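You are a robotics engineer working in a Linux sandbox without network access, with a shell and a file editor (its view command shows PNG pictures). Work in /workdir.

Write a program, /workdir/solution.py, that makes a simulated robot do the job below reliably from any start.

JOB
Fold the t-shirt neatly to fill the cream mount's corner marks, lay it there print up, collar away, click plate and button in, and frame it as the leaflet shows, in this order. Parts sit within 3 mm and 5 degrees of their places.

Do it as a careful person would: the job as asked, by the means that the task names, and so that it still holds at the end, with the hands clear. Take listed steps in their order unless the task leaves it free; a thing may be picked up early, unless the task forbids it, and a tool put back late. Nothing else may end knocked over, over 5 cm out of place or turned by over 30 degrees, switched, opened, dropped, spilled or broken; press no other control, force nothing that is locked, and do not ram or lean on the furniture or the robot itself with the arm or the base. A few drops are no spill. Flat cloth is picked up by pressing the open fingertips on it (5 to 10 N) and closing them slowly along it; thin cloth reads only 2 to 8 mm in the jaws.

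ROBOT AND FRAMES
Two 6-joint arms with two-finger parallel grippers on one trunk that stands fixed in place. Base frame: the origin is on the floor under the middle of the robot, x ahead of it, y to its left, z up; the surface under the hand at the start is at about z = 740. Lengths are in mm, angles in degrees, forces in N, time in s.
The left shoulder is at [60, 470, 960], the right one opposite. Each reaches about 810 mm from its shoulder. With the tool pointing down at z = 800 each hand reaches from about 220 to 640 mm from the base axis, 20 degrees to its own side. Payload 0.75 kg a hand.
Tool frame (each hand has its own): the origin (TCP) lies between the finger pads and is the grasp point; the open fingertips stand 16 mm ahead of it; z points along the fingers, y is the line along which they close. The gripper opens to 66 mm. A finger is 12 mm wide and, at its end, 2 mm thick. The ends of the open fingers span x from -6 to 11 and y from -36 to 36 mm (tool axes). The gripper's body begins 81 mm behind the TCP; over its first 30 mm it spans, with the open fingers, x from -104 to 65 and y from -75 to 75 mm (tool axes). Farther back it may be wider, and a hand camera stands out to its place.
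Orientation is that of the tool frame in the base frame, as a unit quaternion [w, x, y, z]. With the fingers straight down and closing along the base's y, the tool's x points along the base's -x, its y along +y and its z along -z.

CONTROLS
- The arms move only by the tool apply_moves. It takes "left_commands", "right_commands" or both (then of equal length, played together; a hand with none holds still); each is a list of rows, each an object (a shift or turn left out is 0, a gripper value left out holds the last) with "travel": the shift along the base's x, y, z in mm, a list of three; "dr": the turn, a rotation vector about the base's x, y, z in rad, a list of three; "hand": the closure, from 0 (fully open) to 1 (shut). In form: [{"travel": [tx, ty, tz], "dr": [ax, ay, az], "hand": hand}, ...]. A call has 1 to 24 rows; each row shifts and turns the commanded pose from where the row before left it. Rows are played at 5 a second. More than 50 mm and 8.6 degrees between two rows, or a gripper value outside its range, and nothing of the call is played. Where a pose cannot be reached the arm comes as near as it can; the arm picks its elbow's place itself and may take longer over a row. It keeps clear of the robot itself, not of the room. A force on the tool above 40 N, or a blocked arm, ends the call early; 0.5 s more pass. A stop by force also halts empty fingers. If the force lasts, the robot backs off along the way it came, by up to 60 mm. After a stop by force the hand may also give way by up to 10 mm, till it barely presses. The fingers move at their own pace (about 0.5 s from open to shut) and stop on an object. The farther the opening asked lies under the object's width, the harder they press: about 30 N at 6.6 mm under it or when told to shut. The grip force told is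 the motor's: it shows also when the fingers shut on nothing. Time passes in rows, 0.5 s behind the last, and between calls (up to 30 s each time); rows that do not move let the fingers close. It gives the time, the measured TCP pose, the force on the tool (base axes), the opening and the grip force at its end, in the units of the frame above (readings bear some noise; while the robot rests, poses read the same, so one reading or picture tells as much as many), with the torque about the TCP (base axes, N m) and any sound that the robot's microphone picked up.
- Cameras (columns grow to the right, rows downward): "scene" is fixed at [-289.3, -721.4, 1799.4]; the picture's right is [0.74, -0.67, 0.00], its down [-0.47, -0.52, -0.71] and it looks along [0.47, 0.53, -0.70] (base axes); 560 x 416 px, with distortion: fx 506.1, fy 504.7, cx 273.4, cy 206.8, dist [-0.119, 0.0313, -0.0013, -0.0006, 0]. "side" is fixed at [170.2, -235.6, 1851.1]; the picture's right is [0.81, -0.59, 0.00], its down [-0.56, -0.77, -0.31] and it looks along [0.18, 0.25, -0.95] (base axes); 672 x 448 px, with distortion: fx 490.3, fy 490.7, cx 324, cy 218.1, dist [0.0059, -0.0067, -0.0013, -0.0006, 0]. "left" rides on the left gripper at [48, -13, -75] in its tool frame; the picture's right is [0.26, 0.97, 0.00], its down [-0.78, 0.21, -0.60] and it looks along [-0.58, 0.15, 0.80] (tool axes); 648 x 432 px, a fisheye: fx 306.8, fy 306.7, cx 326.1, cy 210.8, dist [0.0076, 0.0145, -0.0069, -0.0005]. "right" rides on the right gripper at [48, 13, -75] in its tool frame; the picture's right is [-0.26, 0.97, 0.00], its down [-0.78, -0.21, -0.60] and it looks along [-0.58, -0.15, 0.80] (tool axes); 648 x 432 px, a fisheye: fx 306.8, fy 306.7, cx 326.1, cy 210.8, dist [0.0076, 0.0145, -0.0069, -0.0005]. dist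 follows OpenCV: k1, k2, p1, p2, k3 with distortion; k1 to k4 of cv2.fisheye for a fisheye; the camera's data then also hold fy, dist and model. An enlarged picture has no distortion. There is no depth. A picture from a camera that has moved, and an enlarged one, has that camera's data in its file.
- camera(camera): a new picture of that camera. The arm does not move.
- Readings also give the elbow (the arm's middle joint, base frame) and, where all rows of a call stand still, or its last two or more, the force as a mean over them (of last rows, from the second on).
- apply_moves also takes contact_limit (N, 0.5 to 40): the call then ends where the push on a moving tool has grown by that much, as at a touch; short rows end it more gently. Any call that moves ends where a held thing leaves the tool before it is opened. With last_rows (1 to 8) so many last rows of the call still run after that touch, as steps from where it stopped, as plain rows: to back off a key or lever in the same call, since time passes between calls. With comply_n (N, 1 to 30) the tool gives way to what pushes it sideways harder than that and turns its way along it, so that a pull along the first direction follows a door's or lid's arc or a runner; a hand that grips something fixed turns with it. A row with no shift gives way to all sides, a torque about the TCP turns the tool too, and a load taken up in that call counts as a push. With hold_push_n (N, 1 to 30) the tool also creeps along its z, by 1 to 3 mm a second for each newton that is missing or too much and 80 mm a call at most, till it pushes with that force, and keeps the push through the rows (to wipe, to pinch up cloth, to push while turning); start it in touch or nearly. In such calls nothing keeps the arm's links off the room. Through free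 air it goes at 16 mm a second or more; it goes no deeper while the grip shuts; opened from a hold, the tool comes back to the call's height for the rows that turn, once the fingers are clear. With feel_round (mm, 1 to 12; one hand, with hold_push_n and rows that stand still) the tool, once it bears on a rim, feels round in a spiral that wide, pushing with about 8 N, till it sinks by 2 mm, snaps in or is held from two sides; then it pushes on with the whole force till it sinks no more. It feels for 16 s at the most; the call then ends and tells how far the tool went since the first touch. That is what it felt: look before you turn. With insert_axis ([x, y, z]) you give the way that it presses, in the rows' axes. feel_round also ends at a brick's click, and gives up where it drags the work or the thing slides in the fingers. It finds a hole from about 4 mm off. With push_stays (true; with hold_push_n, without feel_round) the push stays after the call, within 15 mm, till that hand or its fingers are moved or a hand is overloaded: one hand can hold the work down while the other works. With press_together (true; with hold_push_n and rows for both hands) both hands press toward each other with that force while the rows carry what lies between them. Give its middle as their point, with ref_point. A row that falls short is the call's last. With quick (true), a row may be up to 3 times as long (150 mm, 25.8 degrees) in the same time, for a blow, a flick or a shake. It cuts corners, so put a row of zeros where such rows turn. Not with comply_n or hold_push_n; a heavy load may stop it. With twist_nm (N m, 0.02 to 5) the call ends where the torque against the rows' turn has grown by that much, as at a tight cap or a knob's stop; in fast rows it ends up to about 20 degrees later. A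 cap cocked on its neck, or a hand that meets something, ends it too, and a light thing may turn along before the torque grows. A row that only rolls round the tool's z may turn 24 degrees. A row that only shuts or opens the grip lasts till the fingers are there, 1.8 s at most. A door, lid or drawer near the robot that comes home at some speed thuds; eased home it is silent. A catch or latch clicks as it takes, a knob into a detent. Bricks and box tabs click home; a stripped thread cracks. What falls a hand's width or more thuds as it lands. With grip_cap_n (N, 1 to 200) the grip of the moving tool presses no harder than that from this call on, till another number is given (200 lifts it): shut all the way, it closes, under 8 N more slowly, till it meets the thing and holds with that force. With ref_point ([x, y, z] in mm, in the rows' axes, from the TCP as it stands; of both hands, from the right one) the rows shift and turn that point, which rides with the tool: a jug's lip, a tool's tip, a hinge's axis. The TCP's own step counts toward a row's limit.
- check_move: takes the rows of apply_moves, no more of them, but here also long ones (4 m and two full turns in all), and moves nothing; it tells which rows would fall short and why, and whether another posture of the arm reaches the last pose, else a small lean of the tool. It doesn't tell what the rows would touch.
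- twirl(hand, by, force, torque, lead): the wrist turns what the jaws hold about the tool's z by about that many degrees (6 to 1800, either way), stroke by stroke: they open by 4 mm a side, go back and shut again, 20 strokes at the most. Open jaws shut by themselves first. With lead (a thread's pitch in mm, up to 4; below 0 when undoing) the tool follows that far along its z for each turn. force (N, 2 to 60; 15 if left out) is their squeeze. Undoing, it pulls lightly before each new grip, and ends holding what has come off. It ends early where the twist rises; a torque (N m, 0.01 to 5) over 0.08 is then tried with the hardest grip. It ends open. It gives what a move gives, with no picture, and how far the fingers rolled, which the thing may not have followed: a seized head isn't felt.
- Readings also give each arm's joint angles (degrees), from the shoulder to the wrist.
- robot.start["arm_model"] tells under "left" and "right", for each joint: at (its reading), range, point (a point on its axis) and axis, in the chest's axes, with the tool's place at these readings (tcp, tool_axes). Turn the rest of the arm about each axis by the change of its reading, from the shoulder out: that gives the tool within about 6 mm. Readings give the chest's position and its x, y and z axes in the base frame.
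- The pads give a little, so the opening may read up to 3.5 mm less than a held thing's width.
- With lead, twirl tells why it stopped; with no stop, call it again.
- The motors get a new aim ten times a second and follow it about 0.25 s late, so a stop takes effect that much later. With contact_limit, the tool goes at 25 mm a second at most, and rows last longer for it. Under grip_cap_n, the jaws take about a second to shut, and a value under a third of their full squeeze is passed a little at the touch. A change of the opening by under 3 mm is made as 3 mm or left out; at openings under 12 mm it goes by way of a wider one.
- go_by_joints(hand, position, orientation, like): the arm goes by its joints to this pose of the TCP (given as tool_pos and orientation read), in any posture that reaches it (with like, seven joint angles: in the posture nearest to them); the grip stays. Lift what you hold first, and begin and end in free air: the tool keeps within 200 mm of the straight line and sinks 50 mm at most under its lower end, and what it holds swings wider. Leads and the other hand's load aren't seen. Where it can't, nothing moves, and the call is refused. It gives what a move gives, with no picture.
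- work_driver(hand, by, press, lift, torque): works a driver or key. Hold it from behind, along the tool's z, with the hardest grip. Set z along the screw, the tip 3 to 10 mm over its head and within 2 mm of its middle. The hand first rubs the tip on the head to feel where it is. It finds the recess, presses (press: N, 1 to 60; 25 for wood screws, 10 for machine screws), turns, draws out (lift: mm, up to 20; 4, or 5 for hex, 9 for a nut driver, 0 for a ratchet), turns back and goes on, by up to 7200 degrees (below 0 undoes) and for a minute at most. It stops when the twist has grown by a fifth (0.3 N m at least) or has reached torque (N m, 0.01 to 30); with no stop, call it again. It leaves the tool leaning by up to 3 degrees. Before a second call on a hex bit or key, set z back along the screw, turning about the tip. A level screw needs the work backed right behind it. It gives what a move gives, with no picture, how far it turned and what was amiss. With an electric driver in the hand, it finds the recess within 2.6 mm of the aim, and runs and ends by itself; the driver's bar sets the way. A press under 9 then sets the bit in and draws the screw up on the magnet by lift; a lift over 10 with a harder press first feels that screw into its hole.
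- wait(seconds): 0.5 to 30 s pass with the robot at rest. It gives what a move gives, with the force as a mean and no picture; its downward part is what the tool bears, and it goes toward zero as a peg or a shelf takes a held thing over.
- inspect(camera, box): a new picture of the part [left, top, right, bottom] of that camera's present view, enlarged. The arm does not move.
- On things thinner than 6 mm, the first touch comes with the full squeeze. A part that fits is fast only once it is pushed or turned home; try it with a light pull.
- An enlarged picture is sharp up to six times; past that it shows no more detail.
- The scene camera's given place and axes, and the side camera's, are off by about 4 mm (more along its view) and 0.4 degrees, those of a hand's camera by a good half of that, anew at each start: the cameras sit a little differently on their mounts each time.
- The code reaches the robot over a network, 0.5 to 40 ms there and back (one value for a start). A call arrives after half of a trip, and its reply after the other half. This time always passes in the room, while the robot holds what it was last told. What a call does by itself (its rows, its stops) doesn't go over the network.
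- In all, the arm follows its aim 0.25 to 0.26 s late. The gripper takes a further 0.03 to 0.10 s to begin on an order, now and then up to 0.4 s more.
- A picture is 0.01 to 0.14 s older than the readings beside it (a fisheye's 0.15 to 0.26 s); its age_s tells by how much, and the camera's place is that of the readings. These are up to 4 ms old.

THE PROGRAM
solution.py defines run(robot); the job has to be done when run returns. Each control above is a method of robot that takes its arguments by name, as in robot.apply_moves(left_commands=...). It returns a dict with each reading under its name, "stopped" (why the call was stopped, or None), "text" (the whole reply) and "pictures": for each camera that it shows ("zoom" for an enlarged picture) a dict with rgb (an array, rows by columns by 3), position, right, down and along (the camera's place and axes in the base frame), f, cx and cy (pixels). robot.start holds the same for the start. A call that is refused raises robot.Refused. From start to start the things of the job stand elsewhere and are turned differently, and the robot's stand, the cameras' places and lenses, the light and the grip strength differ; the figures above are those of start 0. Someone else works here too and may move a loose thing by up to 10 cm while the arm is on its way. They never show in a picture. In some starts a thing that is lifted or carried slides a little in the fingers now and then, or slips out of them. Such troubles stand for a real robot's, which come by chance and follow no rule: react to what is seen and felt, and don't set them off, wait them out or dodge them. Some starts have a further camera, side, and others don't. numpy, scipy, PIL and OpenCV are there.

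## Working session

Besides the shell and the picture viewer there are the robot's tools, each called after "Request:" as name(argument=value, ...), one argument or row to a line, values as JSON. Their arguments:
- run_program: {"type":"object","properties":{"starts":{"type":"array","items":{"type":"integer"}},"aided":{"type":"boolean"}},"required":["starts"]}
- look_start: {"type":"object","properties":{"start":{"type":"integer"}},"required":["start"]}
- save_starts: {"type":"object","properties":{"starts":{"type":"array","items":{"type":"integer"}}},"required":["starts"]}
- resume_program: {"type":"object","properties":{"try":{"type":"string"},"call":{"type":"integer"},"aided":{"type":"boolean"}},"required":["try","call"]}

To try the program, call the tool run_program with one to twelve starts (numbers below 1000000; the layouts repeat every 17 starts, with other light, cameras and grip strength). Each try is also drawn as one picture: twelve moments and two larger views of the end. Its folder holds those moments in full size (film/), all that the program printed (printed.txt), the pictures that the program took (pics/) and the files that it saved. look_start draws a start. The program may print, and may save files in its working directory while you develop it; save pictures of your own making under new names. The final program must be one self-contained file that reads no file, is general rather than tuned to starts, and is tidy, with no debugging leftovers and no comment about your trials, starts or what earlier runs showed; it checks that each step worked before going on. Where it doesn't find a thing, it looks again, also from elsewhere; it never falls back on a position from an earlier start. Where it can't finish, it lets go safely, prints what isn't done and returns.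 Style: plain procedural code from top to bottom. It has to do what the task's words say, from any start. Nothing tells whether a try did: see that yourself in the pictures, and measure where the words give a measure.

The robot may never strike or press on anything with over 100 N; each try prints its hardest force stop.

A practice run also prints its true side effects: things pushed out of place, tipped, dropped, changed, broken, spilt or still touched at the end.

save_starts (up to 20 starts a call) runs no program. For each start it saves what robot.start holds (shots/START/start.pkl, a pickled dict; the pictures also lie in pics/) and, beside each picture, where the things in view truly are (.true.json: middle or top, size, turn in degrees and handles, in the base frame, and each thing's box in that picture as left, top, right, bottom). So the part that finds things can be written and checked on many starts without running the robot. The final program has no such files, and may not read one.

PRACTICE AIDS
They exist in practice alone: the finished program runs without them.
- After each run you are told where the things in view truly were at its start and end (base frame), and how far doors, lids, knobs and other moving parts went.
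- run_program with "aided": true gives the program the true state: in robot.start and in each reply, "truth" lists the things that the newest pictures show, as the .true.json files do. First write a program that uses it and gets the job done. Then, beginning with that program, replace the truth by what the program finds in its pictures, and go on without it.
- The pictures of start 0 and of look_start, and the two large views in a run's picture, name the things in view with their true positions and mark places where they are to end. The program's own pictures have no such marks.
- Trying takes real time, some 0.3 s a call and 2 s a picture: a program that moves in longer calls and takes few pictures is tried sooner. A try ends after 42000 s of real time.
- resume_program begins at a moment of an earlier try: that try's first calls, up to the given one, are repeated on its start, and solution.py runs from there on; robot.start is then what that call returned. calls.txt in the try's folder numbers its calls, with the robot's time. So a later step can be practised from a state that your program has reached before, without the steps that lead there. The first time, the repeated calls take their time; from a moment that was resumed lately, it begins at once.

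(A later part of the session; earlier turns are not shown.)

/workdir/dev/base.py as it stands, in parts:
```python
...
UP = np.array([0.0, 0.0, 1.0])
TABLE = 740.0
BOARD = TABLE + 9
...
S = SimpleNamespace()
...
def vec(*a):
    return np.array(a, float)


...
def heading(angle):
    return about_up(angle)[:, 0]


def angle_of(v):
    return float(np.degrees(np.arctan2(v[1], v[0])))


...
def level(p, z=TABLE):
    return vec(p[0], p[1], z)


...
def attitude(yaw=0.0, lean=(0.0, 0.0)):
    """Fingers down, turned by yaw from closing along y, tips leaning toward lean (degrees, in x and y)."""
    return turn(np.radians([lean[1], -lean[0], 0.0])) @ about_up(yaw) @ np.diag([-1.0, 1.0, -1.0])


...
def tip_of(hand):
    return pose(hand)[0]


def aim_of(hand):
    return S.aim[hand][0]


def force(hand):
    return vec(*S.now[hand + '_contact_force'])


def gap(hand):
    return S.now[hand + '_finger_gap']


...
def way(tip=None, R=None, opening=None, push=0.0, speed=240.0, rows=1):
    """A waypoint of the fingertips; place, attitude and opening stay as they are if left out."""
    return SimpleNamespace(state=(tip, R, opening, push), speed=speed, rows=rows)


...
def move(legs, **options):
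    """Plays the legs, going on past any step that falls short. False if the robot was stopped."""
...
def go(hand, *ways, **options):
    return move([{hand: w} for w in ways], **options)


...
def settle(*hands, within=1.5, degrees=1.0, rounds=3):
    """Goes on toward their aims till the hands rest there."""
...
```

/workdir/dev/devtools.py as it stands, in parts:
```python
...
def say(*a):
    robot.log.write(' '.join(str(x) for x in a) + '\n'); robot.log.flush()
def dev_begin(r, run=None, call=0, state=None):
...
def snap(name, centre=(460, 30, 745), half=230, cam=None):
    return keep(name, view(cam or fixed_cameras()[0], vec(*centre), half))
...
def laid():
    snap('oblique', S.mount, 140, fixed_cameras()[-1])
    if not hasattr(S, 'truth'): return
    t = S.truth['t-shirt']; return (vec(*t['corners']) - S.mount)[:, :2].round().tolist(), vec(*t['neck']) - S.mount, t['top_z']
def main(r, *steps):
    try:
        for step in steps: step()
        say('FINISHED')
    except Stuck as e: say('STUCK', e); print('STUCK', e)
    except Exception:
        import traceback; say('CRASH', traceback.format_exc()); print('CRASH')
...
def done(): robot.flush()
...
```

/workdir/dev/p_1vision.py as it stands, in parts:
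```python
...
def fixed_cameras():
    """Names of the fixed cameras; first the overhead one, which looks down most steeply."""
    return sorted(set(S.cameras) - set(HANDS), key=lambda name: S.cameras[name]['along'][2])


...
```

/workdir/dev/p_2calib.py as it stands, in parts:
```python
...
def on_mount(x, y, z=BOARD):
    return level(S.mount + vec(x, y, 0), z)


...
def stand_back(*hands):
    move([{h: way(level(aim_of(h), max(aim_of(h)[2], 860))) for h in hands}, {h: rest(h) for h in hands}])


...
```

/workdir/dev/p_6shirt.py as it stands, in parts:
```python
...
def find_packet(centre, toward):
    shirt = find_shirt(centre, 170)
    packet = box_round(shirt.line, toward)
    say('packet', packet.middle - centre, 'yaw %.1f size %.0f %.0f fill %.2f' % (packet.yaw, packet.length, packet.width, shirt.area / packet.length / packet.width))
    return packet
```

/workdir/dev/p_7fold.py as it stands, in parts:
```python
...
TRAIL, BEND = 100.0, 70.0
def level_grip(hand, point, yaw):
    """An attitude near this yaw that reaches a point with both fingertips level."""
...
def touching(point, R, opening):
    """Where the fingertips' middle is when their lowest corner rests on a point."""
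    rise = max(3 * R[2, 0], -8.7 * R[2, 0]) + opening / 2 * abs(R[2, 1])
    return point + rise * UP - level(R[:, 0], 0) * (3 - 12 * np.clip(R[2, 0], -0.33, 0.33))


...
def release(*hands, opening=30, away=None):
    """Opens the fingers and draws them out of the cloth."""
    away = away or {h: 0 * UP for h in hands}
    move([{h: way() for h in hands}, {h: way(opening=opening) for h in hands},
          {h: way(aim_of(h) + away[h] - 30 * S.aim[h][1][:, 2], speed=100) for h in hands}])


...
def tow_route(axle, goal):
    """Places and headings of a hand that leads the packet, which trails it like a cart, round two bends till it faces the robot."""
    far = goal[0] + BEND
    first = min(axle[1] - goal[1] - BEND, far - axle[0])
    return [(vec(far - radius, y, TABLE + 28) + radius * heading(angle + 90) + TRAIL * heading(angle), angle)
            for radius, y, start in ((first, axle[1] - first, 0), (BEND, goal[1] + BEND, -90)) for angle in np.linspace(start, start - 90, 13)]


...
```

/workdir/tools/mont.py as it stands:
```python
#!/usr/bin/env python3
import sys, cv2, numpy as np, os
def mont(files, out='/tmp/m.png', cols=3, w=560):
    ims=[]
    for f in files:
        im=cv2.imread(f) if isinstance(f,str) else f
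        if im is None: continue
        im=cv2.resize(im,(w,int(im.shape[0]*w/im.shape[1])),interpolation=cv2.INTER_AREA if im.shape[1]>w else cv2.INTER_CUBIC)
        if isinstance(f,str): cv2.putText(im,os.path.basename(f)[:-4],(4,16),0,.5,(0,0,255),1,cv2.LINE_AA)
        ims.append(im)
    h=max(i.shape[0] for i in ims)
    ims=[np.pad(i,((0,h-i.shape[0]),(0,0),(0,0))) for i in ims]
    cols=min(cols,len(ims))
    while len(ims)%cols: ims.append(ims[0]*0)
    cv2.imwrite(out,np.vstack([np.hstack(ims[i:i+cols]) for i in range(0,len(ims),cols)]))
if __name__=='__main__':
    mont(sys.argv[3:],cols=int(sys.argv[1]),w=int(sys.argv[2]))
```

```bash
cd /workdir && cat tools/pk tools/v; tools/pk 060
```

```text
#!/usr/bin/env python3
# tools/pk RUN [starts]: last look at the packet on the mount, with the marks drawn
exec(open('/workdir/dev/an.py').read())
ims=[]; only=sys.argv[2].split(',') if len(sys.argv)>2 else None
for r in sys.argv[1].split(','):
  for run in runs_of(int(r)):
    s=run.split('start')[1]
    if only and s not in only: continue
    fp=named(run,'findpacket')
    if len(fp)<2: continue
    c=shot(run,fp[-1]); o=S.mount
    im=plan_view(c,o[0]-125,o[0]+125,o[1]-110,o[1]+110,0.6,765,s+' '+c['_name']); ims.append(im)
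mont(ims,cols=4,w=ims[0].shape[1])
#!/usr/bin/env python3
# tools/v RUN PATTERN[,PATTERN] [cols] [width] [starts]: montage of a batch's v_ pictures
import sys,glob,cv2
sys.path.insert(0,'/workdir/tools')
from mont import mont
a=sys.argv[1:]+[None]*4
ims=[]
for run in a[0].split(','):
  for d in sorted(glob.glob('/workdir/runs/%03d_*'%int(run)),key=lambda d:int(d.split('start')[1])):
    s=d.split('start')[1]
    if a[4] and s not in a[4].split(','): continue
    fs=sorted({f for p in a[1].split(',') for f in glob.glob(d+'/v_*_%s.png'%p)})
    for f in fs:
        im=cv2.imread(f); w=int(a[3] or 400); im=cv2.resize(im,(w,int(im.shape[0]*w/im.shape[1])),interpolation=cv2.INTER_AREA)
        cv2.putText(im,s+' '+f.split('/v_')[1][:-4],(3,14),0,.45,(0,0,255),1,cv2.LINE_AA); ims.append(im)
mont(ims,cols=int(a[2] or 4),w=int(a[3] or 400))
```

View /tmp/m.png

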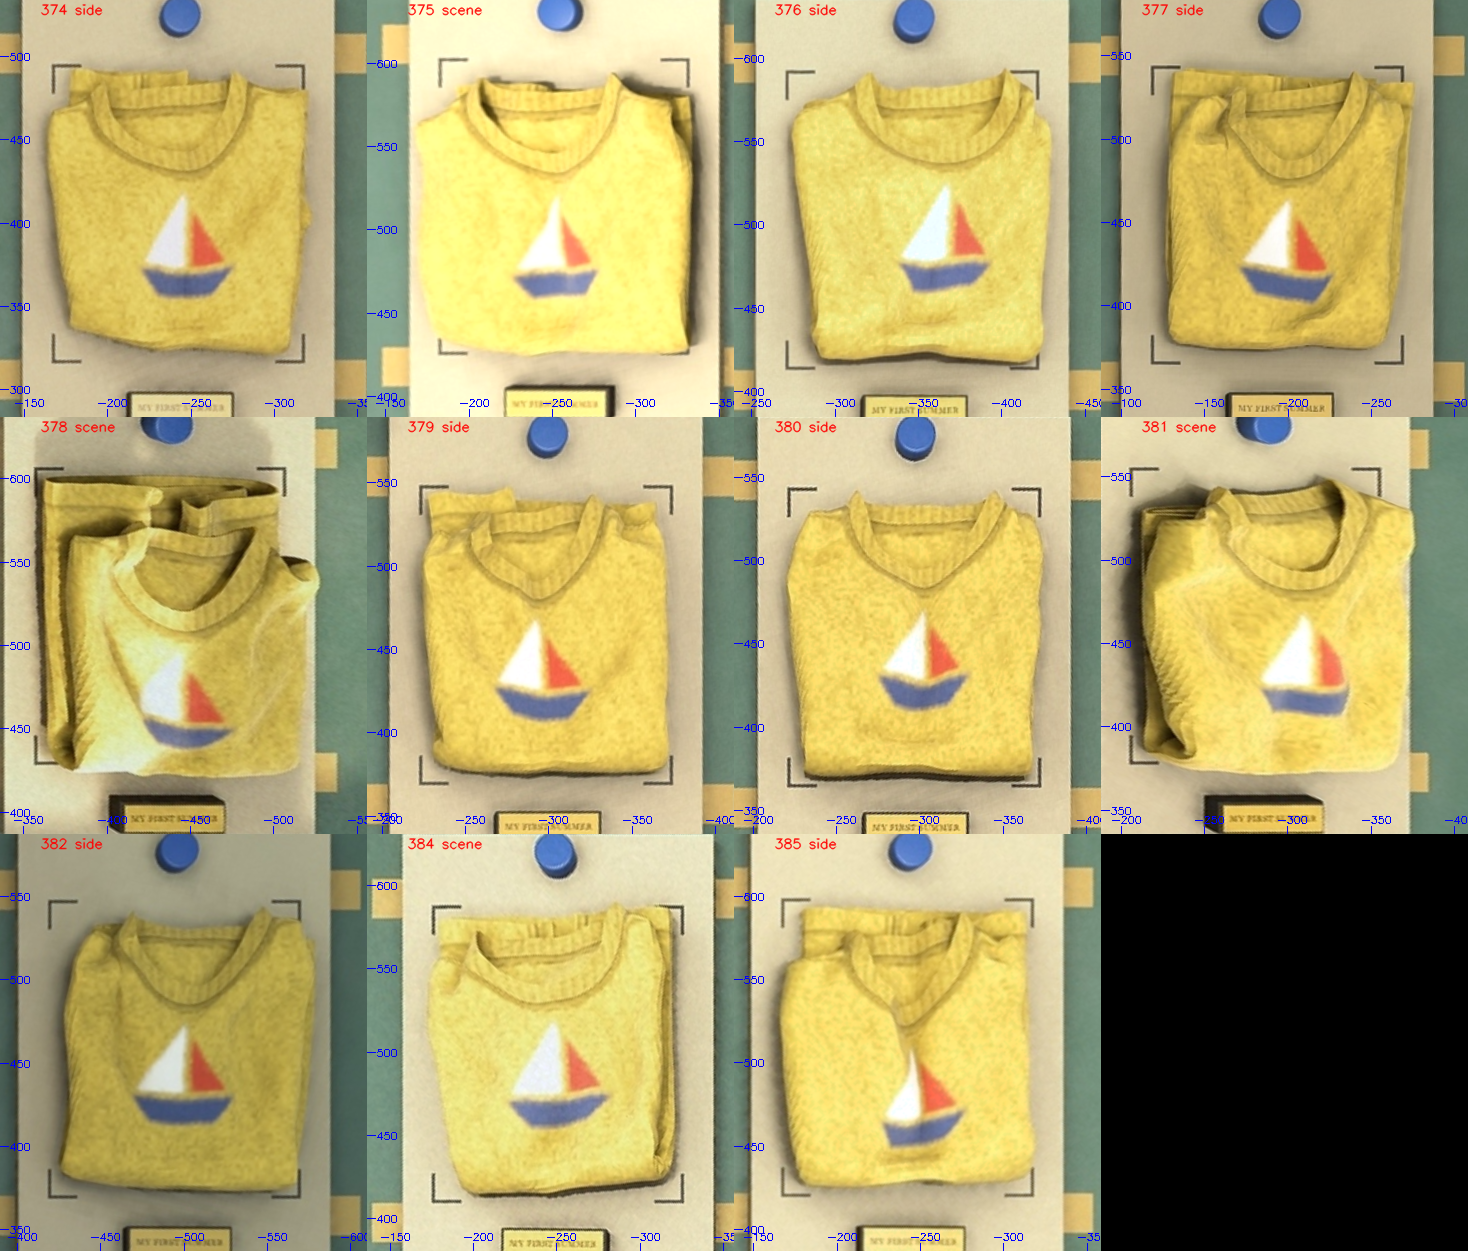

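```bash
cd /workdir && cat > dev/tow.txt <<'EOF'
def look(name):
    for cam in fixed_cameras(): snap(name, aim_of('right') - 70 * heading(angle_of(-S.aim['right'][1][:, 0]) - 88) - 10 * UP, 105, cam)
def pinch2(h, point, R, inward, opening, drift, thickness=12, push=7):
    def tips(width, rise, shift=0, **options):
        return {h: way(touching(point + shift * inward, R, width) + rise * UP, R, width, **options)}
    move([tips(opening, 90), tips(opening, thickness + 12)])
    settle(h, within=2.5, degrees=1.5, rounds=2)
    move([tips(opening, thickness / 2, rows=2), tips(opening, thickness / 2, push=push - 1, rows=2),
          tips(0, thickness / 3, drift, push=push, rows=4), tips(0, thickness / 3, drift, push=push - 1, rows=2)])
    say('pinch', aim_of(h), tip_of(h) - aim_of(h), round(force(h)[2]), gap(h))
    move([{h: way(tip_of(h) + 16 * UP + 5 * inward, rows=2)}])
    say('gap', gap(h))
def run(r):
    dev_begin(r,'060_start385',130)
    def f():
        packet = find_packet(vec(S.edge+80, S.lane, TABLE+9), 0); S.watched = S.mount
        lead = packet.length / 2 - 8
        route = tow_route(packet.middle + vec(lead - TRAIL, 0, 0), on_mount(TRAIL + 8 - lead, -4))
        route = [(p + HIGH * UP, a) for p, a in route]
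        ahead = heading(packet.yaw); point = level(packet.middle + (packet.length / 2 - INSET) * ahead)
        pinch2('right', point, level_grip('right', point, packet.yaw + 90), -ahead, OPEN, DRIFT); look('tow')
        for part in (route[:13], route[13:]):
            go('right', *[way(place, attitude(angle + 88), speed=140) for place, angle in part]); look('tow')
        go('right', way(on_mount(-lead, 0, BOARD + 15), attitude(-90), speed=60))
        release('right', opening=18, away={'right': vec(-4, 0, 0)}); stand_back('right')
        for cam in fixed_cameras(): snap('tow', S.mount+15*UP, 105, cam)
        find_packet(on_mount(0, 0, BOARD + 9), 0); say('laid', laid())
    main(r,f); done()
EOF
(cat dev/tow.txt; echo "HIGH, INSET, OPEN, DRIFT = 17, 0, 36, 12") | tools/b
```

```text
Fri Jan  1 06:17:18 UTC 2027
```

Request:
resume_program(
  try="060_start385",
  call=130,
  aided=true,
)

```text
start 385: the program ran to its end; ended at 237 s after 21 calls; force stops 0; side effects: none; picture: runs/068_start385/film.png
truly, at the start (base frame, mm): yellow baby t-shirt middle [513.0, 73.0, 763.0], its own corners (two of the hem, then the upper outer ends) [[569.0, 24.0, 775.0], [417.0, 23.0, 742.0], [499.0, 169.0, 741.0], [588.0, 41.0, 767.0]], the middle of its top edge [579.0, 28.0, 742.0], 25% lying open; open box frame middle [545.0, 365.0, 764.0], turned 120.0 degrees; keepsake plate middle [546.0, -116.0, 748.0], turned 103.0 degrees; keepsake button middle [344.0, -137.0, 748.0], turned 35.0 degrees; peg holder middle [333.0, -252.0, 744.0], turned -90.0 degrees
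truly, at the end (base frame, mm): yellow baby t-shirt middle [504.0, -240.0, 763.0], its own corners (two of the hem, then the upper outer ends) [[590.0, -222.0, 759.0], [589.0, -250.0, 762.0], [516.0, -281.0, 759.0], [489.0, -199.0, 758.0]], the middle of its top edge [582.0, -229.0, 759.0], 26% lying open; open box frame middle [545.0, 365.0, 764.0], turned 120.0 degrees; keepsake plate middle [470.0, -503.0, 747.0], turned -2.0 degrees; keepsake button middle [551.0, -428.0, 749.0], turned -9.0 degrees
```

```bash
cd /workdir && ls runs | tail -3 && tools/g 68 'pinch|gap|packet|laid' ; tools/v 68 tow 4 380
```

```text
066_start383
067_start385
068_start385
== 068_start385
packet [-24.1 -14.1 0. ] yaw -3.0 size 164 155 fill 0.9
pinch [413.3 -14.8 744. ] [ 3.5 -5.5 -0.2] -1 2.7
gap 2.7
packet [ 0.8 10. 0. ] yaw 5.1 size 167 155 fill 0.9
laid ([[-89.0, 65.0], [-72.0, -69.0], [85.0, -56.0], [77.0, 78.0]], ([69.7, 19. , 10. ]), 785.0)
```

View /tmp/m.png

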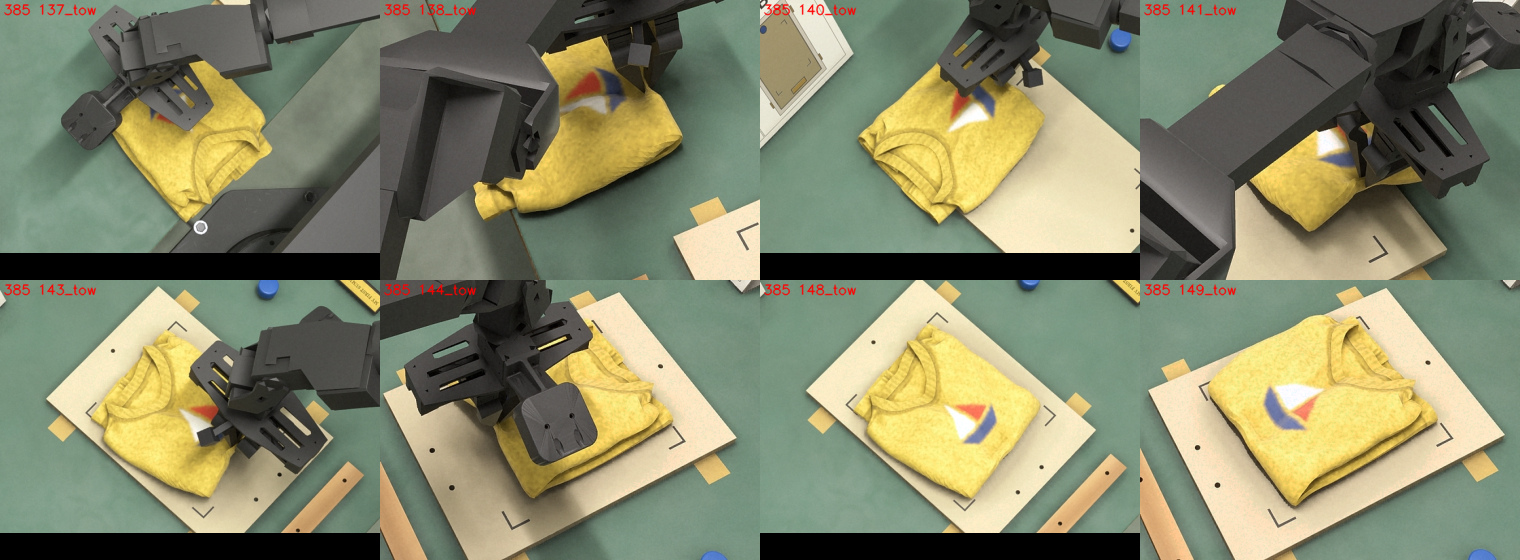

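```bash
cd /workdir && W=200 tools/g 60 'pinch' | awk '/^==/{if(l)print l; print; next}{l=$0}END{print l}' | paste - - | cut -c1-220; python3 - <<'EOF'
import cv2,glob,sys
sys.path.insert(0,'tools')
from mont import mont
fs=sorted(glob.glob('runs/067_start385/v_*_tow.png'))[-2:]+sorted(glob.glob('runs/068_start385/v_*_tow.png'))[-2:]
mont([cv2.imread(f) for f in fs],cols=2,w=640)
EOF
```

```text
== 060_start374	Done.
== 060_start375	Not done: set the frame (the frame does not sit round the mount).
== 060_start376	Done.
== 060_start377	Done.
== 060_start378	Done.
== 060_start379	Done.
== 060_start380	Done.
== 060_start381	Done.
== 060_start382	Done.
== 060_start383	Not done: fold the shirt, lay it on the mount, click the plate in, click the button in, set the frame (the shirt does not lie flat).
== 060_start384	Done.
== 060_start385	Done.
```

View /tmp/m.png

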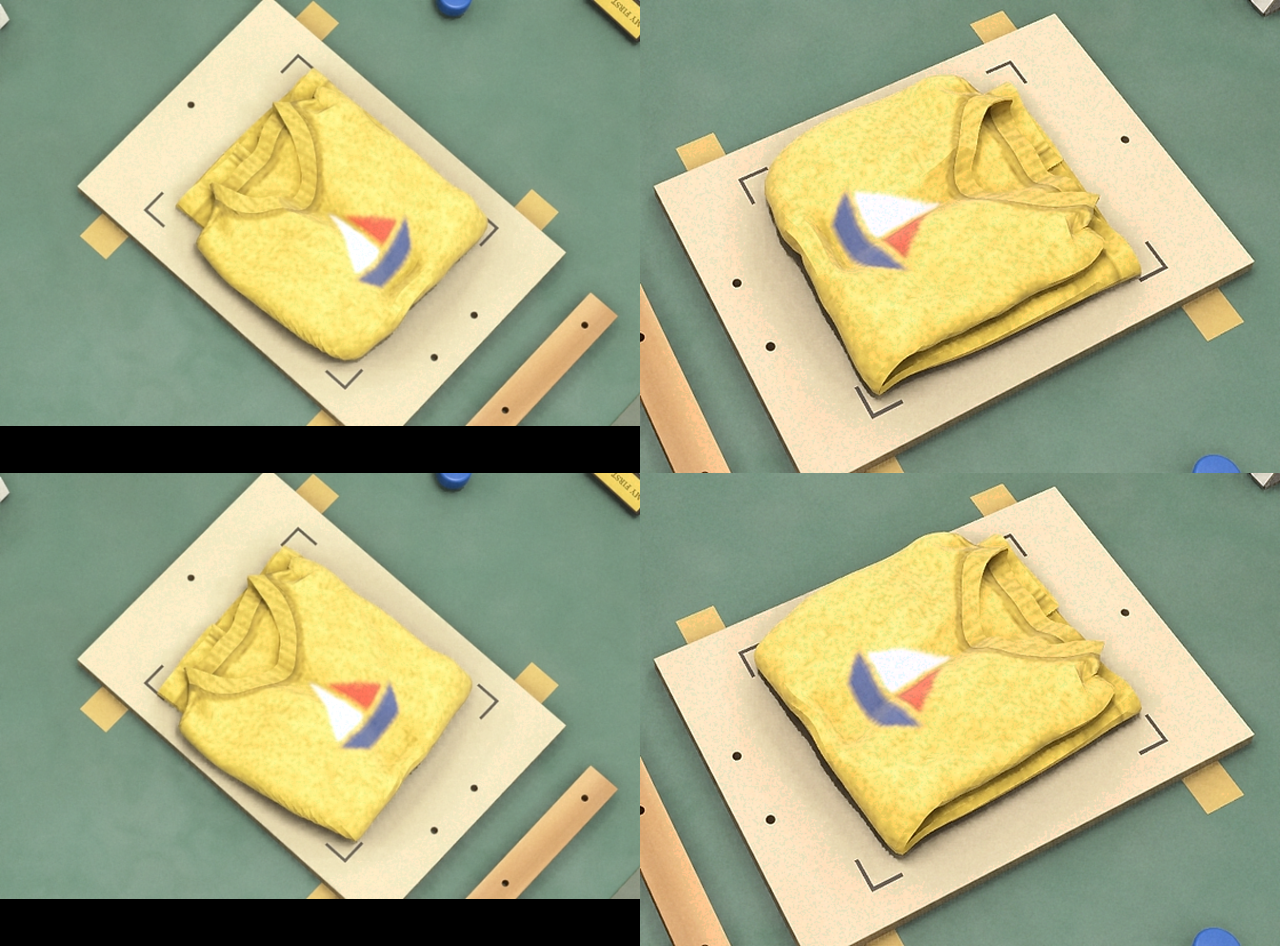

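```bash
cd /workdir && for d in runs/060_*; do echo -n "$d "; grep '^pinch' $d/log.txt | tail -1 | cut -c1-160; done; cat dev/p_1vision.py dev/p_2calib.py
```

```text
runs/060_start374 pinch [('right', array([405.6,  -8.7, 744. ]), array([-1.7, -0.7, -0.6]), 13, 9.0)]
runs/060_start375 pinch [('right', array([410.3,   7.1, 744.3]), array([-3.5,  0.4, -0.3]), 13, 9.1)]
runs/060_start376 pinch [('right', array([417.9,  -5.2, 744. ]), array([-3.8, -0.5,  0.8]), 13, 8.7)]
runs/060_start377 pinch [('right', array([406.6,  39.5, 745.5]), array([-0. , -0.8,  0.3]), 7, 7.1)]
runs/060_start378 pinch [('right', array([423.2,  -8. , 744.3]), array([-2.6,  0.6,  1.7]), 13, 2.2)]
runs/060_start379 pinch [('right', array([400.4,   9.8, 744.3]), array([-0.6, -1.2,  0.7]), 8, 3.1)]
runs/060_start380 pinch [('right', array([396.7, -14.6, 744. ]), array([-1.9,  1.8,  0.9]), 13, 8.0)]
runs/060_start381 pinch [('right', array([406.9, -17.8, 744. ]), array([-3.1,  0.8,  1.3]), 11, 8.1)]
runs/060_start382 pinch [('right', array([403.4, -60.6, 744. ]), array([-2.6,  0.9,  0.9]), 13, 8.6)]
runs/060_start383 pinch [('left', array([486.7, -32.3, 744. ]), array([-1.9, -0.2, -1.3]), 3, 3.0)]
runs/060_start384 pinch [('right', array([405.1,   0.2, 744. ]), array([-2.3,  0.6,  0.3]), 11, 4.8)]
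runs/060_start385 pinch [('right', array([417.5, -15.4, 744. ]), array([-2.7,  0.6, -0.7]), 11, 3.5)]


# ---------------------------------------------------------------- cameras

def project(c, points):
    d = np.asarray(points, float) - c['position']
    x, y, z = d @ c['right'], d @ c['down'], d @ c['along']
    k = c.get('dist')
    if c.get('model') == 'fisheye':
        r = np.maximum(np.hypot(x, y), 1e-9)
        t = np.minimum(np.arctan2(r, z), 1.5)
        g = t * (1 + k[0] * t ** 2 + k[1] * t ** 4 + k[2] * t ** 6 + k[3] * t ** 8) / r
        u, v = x * g, y * g
    else:
        z = np.maximum(z, 1e-3)
        u, v = x / z, y / z
        if k is not None:
            r2 = np.minimum(u * u + v * v, 1.5)
            g = 1 + k[0] * r2 + k[1] * r2 ** 2 + k[4] * r2 ** 3
            u, v = (u * g + 2 * k[2] * u * v + k[3] * (r2 + 2 * u * u),
                    v * g + k[2] * (r2 + 2 * v * v) + 2 * k[3] * u * v)
    return np.stack([c['f'] * u + c['cx'], c.get('fy', c['f']) * v + c['cy']], -1)


def sample(image, uv, border=np.nan):
    flat = np.asarray(uv, np.float32).reshape(len(uv), -1, 2)
    values = cv2.remap(image, flat[..., 0], flat[..., 1], cv2.INTER_LINEAR, borderValue=border)
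    return values.reshape(uv.shape[:-1] + image.shape[2:])


def moved(c, x):
    R = turn(x[3:])
    return {**c, 'position': c['position'] + x[:3], **{k: R @ c[k] for k in ('right', 'down', 'along')}}


def tint_of(c):
    """Gains that give the table its usual green in a camera's pictures."""
    rgb = chart(c, vec(450, 0, TABLE), (200, 450), 4.0).rgb
    red, warm = hues(rgb)
    table = (abs(warm - red - 0.36) < 0.2) & (rgb[..., 1] > 50) & (rgb.max(-1) < 240)
    return np.exp([-np.median(np.r_[red[table] + 0.2, 0]), 0, np.median(np.r_[warm[table] - 0.15, 0])])


def corrected(name, c):
    """A picture without its colour cast and with its camera at the calibrated pose."""
    x = S.lens_error[name]
    if name in HANDS:
        p, R = read_pose(name)
        x = np.r_[R @ x[:3], R @ x[3:]] + arm_effects(name, p, R, c['position']) @ S.arm_error[name]
    if c['rgb'] is not None:
        c = {**c, 'rgb': np.where(c['rgb'] < 254, np.minimum(c['rgb'] * S.tint[name] + 0.5, 255), 255).astype(np.uint8)}
    return moved(c, x)


def picture(name):
    """A new picture. A hand's camera lags, so its arm is given time to come to rest."""
    if name in HANDS:
        note(robot.wait(seconds=0.5))
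        take_stand(name, keep_aim=True)
    return corrected(name, robot.camera(camera=name)['pictures'][name])


def enlarged(name, c, centre, half, axes=np.eye(3)):
    """An enlarged picture of a square in the plane of the first two axes, from the camera that c describes."""
    size = vec(*S.cameras[name]['size'])
    uv = project(c, centre + half * vec([1, 1, 0], [1, -1, 0], [-1, 1, 0], [-1, -1, 0]) @ axes.T)
    box = np.r_[np.clip(uv.min(0), 0, size - 40), np.clip(uv.max(0), 40, size)]
    return corrected(name, robot.inspect(camera=name, box=[int(v) for v in box])['pictures']['zoom'])


def fixed_cameras():
    """Names of the fixed cameras; first the overhead one, which looks down most steeply."""
    return sorted(set(S.cameras) - set(HANDS), key=lambda name: S.cameras[name]['along'][2])


def view(name, centre, half):
    return enlarged(name, corrected(name, S.cameras[name]), centre, half)


def chart(c, centre, half, step=1.0, axes=np.eye(3)):
    """The picture laid onto the plane through centre; rows go along the first axis, columns along the second."""
    s, t = (np.arange(-h, h + step / 2, step) for h in np.broadcast_to(half, 2))
    points = centre + np.stack(np.meshgrid(s, t, [0.0], indexing='ij'), -1)[:, :, 0] @ axes.T
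    return SimpleNamespace(rgb=sample(c['rgb'], project(c, points), 0), points=points, step=step)


def square_to(eye, centre):
    """Axes of the plane through a point that lies square to the line of sight; the third points at the eye."""
    toward = unit(eye - centre)
    across = unit(np.cross(UP, toward))
    return np.c_[np.cross(across, toward), across, toward]


def hues(rgb):
    """Logarithms of red over green and of green over blue."""
    v = np.log(cv2.blur(rgb.astype(np.float32), (3, 3)) + 2)
    return v[..., 0] - v[..., 1], v[..., 1] - v[..., 2]


def yellow(rgb):
    red, warm = hues(rgb)
    return (red > -0.07) & (warm - 0.7 * red > 0.42) & (rgb.max(-1) > 40)


def green(rgb):
    red, warm = hues(rgb)
    return (warm - red > 0.19) & (red < -0.04)


def blue(rgb):
    return (hues(rgb)[1] < -0.15) & (rgb[..., 2] > 30)


def white(rgb):
    red, warm = hues(rgb)
    return (abs(warm - red) < 0.19) & (abs(red) < 0.12) & (rgb[..., 1] > 70)


def dark(rgb):
    return ~green(rgb) & (abs(hues(rgb)[0]) < 0.25) & (rgb.max(-1) < 120)


def pale(rgb):
    red, warm = hues(rgb)
    return (red > -0.08) & (red < 0.25) & (abs(warm - 0.7 * red - 0.1) < 0.3) & (rgb[..., 1] > 0.45 * np.percentile(rgb[..., 1], 99))


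def disc(n):
    return cv2.getStructuringElement(cv2.MORPH_ELLIPSE, (int(n) | 1, int(n) | 1))


def opened(mask, n):
    return cv2.morphologyEx(mask.astype(np.uint8), cv2.MORPH_OPEN, disc(n)) > 0


def closed(mask, n):
    return cv2.morphologyEx(mask.astype(np.uint8), cv2.MORPH_CLOSE, disc(n)) > 0


def outlines(m, mask):
    """Outlines of the patches of a mask on a chart, in the base frame, the largest first."""
    found = cv2.findContours(mask.astype(np.uint8), cv2.RETR_LIST, cv2.CHAIN_APPROX_NONE)[0]
    return [m.points[line[:, 0, 1], line[:, 0, 0]] for line in sorted(found, key=cv2.contourArea, reverse=True)]


def area(line):
    return cv2.contourArea(line[:, :2].astype(np.float32))


def box_round(line, toward=0.0):
    """The tightest rectangle round an outline: middle, yaw (the one nearest to toward), length and width."""
    yaw = nearest(cv2.minAreaRect(line[:, :2].astype(np.float32))[2], toward, 90)
    local = line @ about_up(yaw)
    length, width = np.ptp(local[:, :2], axis=0)
    return SimpleNamespace(middle=about_up(yaw) @ (local.min(0) + local.max(0)) / 2, yaw=yaw, length=length, width=width)


def off_box(half):
    return lambda q: (abs(q[..., :2]) - half).max(-1)


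def best_match(m, mask, bands, reach, turn_step):
    """Where and how turned a pattern matches a mask best. bands gives its parts, each with what a full cover of it scores."""
    s = np.arange(-reach, reach + m.step / 2, m.step)
    grid = np.stack(np.meshgrid(s, s, [0.0], indexing='ij'), -1)[:, :, 0]
    best = SimpleNamespace(score=-np.inf)
    for yaw in range(-90, 90, turn_step):
        weights = sum(worth * band / band.sum() for worth, band in bands(grid @ about_up(yaw)))
        score = cv2.filter2D(mask.astype(np.float32), -1, weights, borderType=cv2.BORDER_REPLICATE)
        if score.max() > best.score:
            best = SimpleNamespace(score=score.max(), middle=m.points[np.unravel_index(score.argmax(), score.shape)], R=about_up(yaw))
    return best


def fit_solid(views, distance, height, top, R, spreads, scale):
    """Pose of an upright prism whose silhouette fits the outlines seen from each eye, and the outlines' misses.

    distance tells how far points lie outside its cross-section; spreads, how far off the first guess may be.
    """
    eyes = np.vstack([np.broadcast_to(eye, line.shape) for eye, line in views])
    rays = np.vstack([line for _, line in views]) - eyes

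    def misses(x, use):
        Q = turn(x[3:]) @ R
        start, ahead = (eyes[use] - top - x[:3]) @ Q, rays[use] @ Q
        return np.min([distance(start - ahead * (start[:, 2:] + depth) / ahead[:, 2:])
                       for depth in np.linspace(0, height, 7 if height else 1)], 0)

    def softened(y, use, tolerance):
        off = misses(y, use)
        return np.r_[np.sign(off) * np.sqrt(np.log1p((off / tolerance) ** 2) * 30 / max(len(off), 1)) * tolerance / scale, y / spreads]

    x, every = np.zeros(6), slice(None)
    for tolerance in (4 * scale, 2 * scale, scale):
        x = least_squares(softened, x, args=(abs(misses(x, every)) < 5 * tolerance, tolerance), x_scale=spreads, ftol=1e-4).x
    return SimpleNamespace(top=top + x[:3], R=turn(x[3:]) @ R, misses=abs(misses(x, every)))


# ---------------------------------------------------------------- the mount, and calibration by it

MOUNT = vec(135, 95)
MARKS = vec(90, 76.2)


def on_mount(x, y, z=BOARD):
    return level(S.mount + vec(x, y, 0), z)


def spot_mount(c, centre, half):
    """Middle of the pale rectangle of the mount's size, or None."""
    m = chart(c, centre, half, 4.0)
    mask = pale(m.rgb).astype(np.float32)
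    inner, outer = (tuple(int(v) for v in (MOUNT[::-1] + rim) / 2) for rim in (0, 20))
    inside, whole = (cv2.boxFilter(mask, -1, k, normalize=False, borderType=cv2.BORDER_CONSTANT) for k in (inner, outer))
    score = inside / np.prod(inner) - (whole - inside) / (np.prod(outer) - np.prod(inner))
    return m.points[np.unravel_index(score.argmax(), score.shape)] if score.max() > 0.55 else None


def mount_lines():
    """Points along the mount's edges and corner marks, the ways across them, and which lie on marks."""
    points, across, marks = [], [], []
    for corner in vec([1, 1], [-1, 1], [-1, -1], [1, -1]):
        for axis in np.eye(2):
            along = corner * axis[::-1]
            for half, inward, mark in ((MOUNT, np.linspace(6, MOUNT @ abs(along) - 4, 12), False),
                                       (MARKS, np.linspace(4, 13, 4), True)):
                points += [on_mount(*(corner * half - along * s)) for s in inward]
                across += len(inward) * [np.r_[corner * axis, 0]]
                marks += len(inward) * [mark]
    return np.array(points), np.array(across), np.array(marks)


def sight_mount(c, x):
    """How far a picture's camera stands off its pose, refined from x on the mount's edges and marks; or None."""
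    shade = cv2.GaussianBlur(c['rgb'][..., 0].astype(np.float32), (0, 0), 0.7)
    fingers = opened(closed((c['rgb'].max(2) < 100) & ~green(c['rgb']), 3), 11)
    shade[cv2.dilate(fingers.astype(np.uint8), disc(7)) > 0] = np.nan
    points, across, marks = mount_lines()
    index = np.arange(len(points))
    for reach in (16, 8, 5, 3, 3):
        seen = moved(c, x)
        uv = project(seen, points)
        normal = (project(seen, points + np.cross(across, UP)) - uv)[:, ::-1] * (1, -1)
        normal *= np.sign(((project(seen, points + across) - uv) * normal).sum(1, keepdims=True))
        normal /= np.maximum(np.linalg.norm(normal, axis=1, keepdims=True), 1e-9)
        s = np.arange(-reach - 3, reach + 3.1, 0.5)
        probe = sample(shade, uv[:, None] + s[:, None] * normal[:, None])
        score = np.nan_to_num(np.where(marks[:, None], np.minimum(probe[:, :-12], probe[:, 12:]) - probe[:, 6:-6],
                                       probe[:, 4:-8] - probe[:, 8:-4]))
        k = np.clip(score.argmax(1), 1, score.shape[1] - 2)
        before, peak, after = (score[index, k + i] for i in (-1, 0, 1))
        found = uv + normal * (s[k + 6] + 0.25 * np.clip((before - after) / (before - 2 * peak + after - 1e-6), -2, 2))[:, None]
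        use = (peak > 20) & (~marks | (reach < 6))

        def misses(y):
            return np.r_[((project(moved(c, y), points[use]) - found[use]) * normal[use]).sum(1), y[:3] / 60, y[3:] / 0.3]

        fit = least_squares(misses, x, loss='cauchy', f_scale=reach / 6, x_scale=[1, 1, 1, 0.005, 0.005, 0.005])
        x = fit.x
    good = abs(fit.fun[:-6]) < 0.7
    if good.sum() < 60 or marks[use][good].sum() < 8 or norm(x[:3]) > 32:
        return None
    return SimpleNamespace(off=x, covariance=0.5 ** 2 * np.linalg.inv(fit.jac.T @ fit.jac + 1e-9 * np.eye(6)), points=good.sum())


def sight_mount_afar(c):
    """The same for a camera that may be some degrees off, or see only a part of the mount."""
    found = spot_mount(c, S.mount, 330)
    guesses = [S.mount] if found is None else [found + vec(x, 0, 0) for x in (0, -20, 20)]
    fits = [sight_mount(c, np.r_[0, 0, 0, np.cross(unit(each - c['position']), unit(S.mount - c['position']))]) for each in guesses]
    return max(filter(None, fits), key=lambda fit: fit.points, default=None)


def sight_fingers(hand, pictures):
    """Shift of a hand's camera in tool axes, judged by where the open fingers' corners show; or None."""
    c, (p, R) = pictures[-1], read_pose(hand)
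    shade = np.max([each['rgb'][..., 1] for each in pictures], 0).astype(np.float32)
    corners = p + vec([8.7, gap(hand) / 2 + 1, TIP], [8.7, -gap(hand) / 2 - 1, TIP]) @ R.T
    window = np.stack(np.meshgrid(*2 * [np.arange(-26, 26, 0.25)]), -1)
    found = []
    for corner in corners:
        uv = project(c, corner)
        ahead = window @ unit(project(c, corner + R @ vec(1, 0, 1)) - uv)
        patch = sample(shade, uv + window, 0)
        dark = opened(patch < (np.percentile(patch, 5) + np.percentile(patch[ahead > 5], 15)) / 2, 5)
        if not dark.any():
            return None
        found.append(uv + window[dark & (ahead > ahead[dark].max() - 0.5)].mean(0))
    fit = least_squares(lambda x: np.r_[(project(c, corners - R @ x) - found).ravel(), x / 10], np.zeros(3))
    return fit.x if abs(fit.fun).max() < 1.5 and norm(fit.x) < 9 else None


def lookouts(hand):
    """Places from which a hand's camera sees the mount."""
    y = max(S.mount[1] + 300, -60)
    tips = {'right': [on_mount(-150, 0, 920), on_mount(-20, -110, 930), vec(420, y - 100, 960)],
            'left': [vec(370, y, 990), vec(470, y + 10, 930), vec(330, y - 60, 920)]}[hand]
    return tips + [tip + 70 * UP for tip in tips]


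def look_from(hand, tip):
    go(hand, way(tip, attitude(angle_of(S.mount - tip) - 8 * SIDE[hand]), 66), way())
    return picture(hand)


def sightings_by(hand):
    """Sightings of the mount by a hand's camera, each with what the unknown errors would add to it."""
    sightings, pictures = [], []
    for tip in lookouts(hand):
        if len(sightings) == 3:
            break
        c, (p, R) = look_from(hand, tip), read_pose(hand)
        pictures.append(c)
        sighting = sight_mount_afar(c)
        if sighting is not None:
            effects = np.c_[np.kron(np.eye(2), R), arm_effects(hand, p, R, c['position'])]
            sightings.append((hand, 1, effects, sighting.off, sighting.covariance + np.diag(np.repeat([0.6, 0.0025], 3) ** 2)))
    if len(sightings) < 2:
        raise Stuck('the %s hand could not be calibrated on the mount' % hand)
    shift = sight_fingers(hand, pictures)
    if shift is not None:
        sightings.append((hand, 0, np.eye(3, 15), shift, 0.7 ** 2 * np.eye(3)))
    return sightings


def solve_errors(sightings):
    """Finds the mount's place and the errors of cameras and joints that explain the sightings best."""
    spreads = {'mount': vec(30, 30)}
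    for name in S.cameras:
        spreads[name] = (np.repeat([2.5, 0.004, 0.015, 0.005, 0.04, 6], [3, 3, 1, 2, 3, 3]) if name in HANDS
                         else np.repeat([5, 0.008], 3))
    ends = dict(zip(spreads, np.cumsum([len(v) for v in spreads.values()])))
    columns = {name: slice(ends[name] - len(spreads[name]), ends[name]) for name in spreads}
    weight = np.diag(np.concatenate(list(spreads.values())) ** -2.0)
    pull = np.zeros(len(weight))
    for name, by_mount, effects, x, covariance in sightings:
        A = np.zeros((len(x), len(weight)))
        A[:, columns['mount']] = -by_mount * np.eye(len(x), 2)
        A[:, columns[name]] = effects
        weight += A.T @ np.linalg.solve(covariance, A)
        pull += A.T @ np.linalg.solve(covariance, x)
    errors = np.linalg.solve(weight, pull)
    S.mount = S.mount + np.r_[errors[:2], 0]
    for name in S.cameras:
        S.lens_error[name] = errors[columns[name]][:6]
    for h in HANDS:
        S.arm_error[h] = errors[columns[h]][6:]
        take_stand(h)


def clearance(hand, tip, points):
    """How far an arm keeps from the overhead camera's lines of sight to some points."""
    elbow, wrist, _ = posture(hand, tip, attitude())
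    eye = S.cameras[fixed_cameras()[0]]['position']
    arm = np.vstack([np.linspace(a, b, 8) for a, b in ((shoulder(hand), elbow), (elbow, wrist), (wrist, tip))])
    return np.linalg.norm(np.cross((arm - eye)[:, None], [unit(p - eye) for p in points]), axis=2).min()


def rest(hand):
    """The waypoint where a hand is out of the overhead camera's way, above all to the place being watched."""
    table = [vec(x, y, TABLE) for x in (250, 420, 600) for y in range(-450, 301, 75)]
    watched = [S.watched + vec(x, y, 0) for x in (-170, 0, 170) for y in (-170, 0, 170)]
    stands = ((170, 640, 1040), (70, 680, 1040), (260, 850, 950), (70, 910, 950), (330, 600, 1000), (480, 680, 950), (380, 880, 950))
    tip = max((vec(x, y * SIDE[hand], z) for x, y, z in stands),
              key=lambda each: min(clearance(hand, each, table), 85) + 4 * min(clearance(hand, each, watched), 75))
    return way(tip, attitude(bearing(hand, tip) - 27 * SIDE[hand]))


def stand_back(*hands):
    move([{h: way(level(aim_of(h), max(aim_of(h)[2], 860))) for h in hands}, {h: rest(h) for h in hands}])


def calibrate():
    S.watched = vec(470, -250, TABLE)
    go_both([rest(h) for h in HANDS], [way(), way()])
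    for name in 2 * fixed_cameras():
        S.mount = spot_mount(picture(name), vec(480, -100, BOARD), (340, 700))
        if S.mount is not None:
            break
    else:
        raise Stuck('the mount was not found')
    sightings = []
    for name in fixed_cameras():
        sighting = sight_mount_afar(view(name, S.mount, 200))
        if sighting is not None:
            sightings.append((name, 1, np.eye(6), sighting.off, sighting.covariance))
    for h in ('right', 'left'):
        sightings += sightings_by(h)
        go(h, rest(h))
    solve_errors(sightings)


def two_views(centre, half):
    """Pictures of a place by the mount from two sides. If there is one fixed camera only, the right hand's helps out."""
    pictures = [view(name, centre, half) for name in fixed_cameras()]
    if len(pictures) > 1:
        return pictures
    if norm(aim_of('right') - centre) < half:
        return pictures + [picture('right')]
    pictures.append(look_from('right', lookouts('right')[1]))
    stand_back('right')
    return pictures
```

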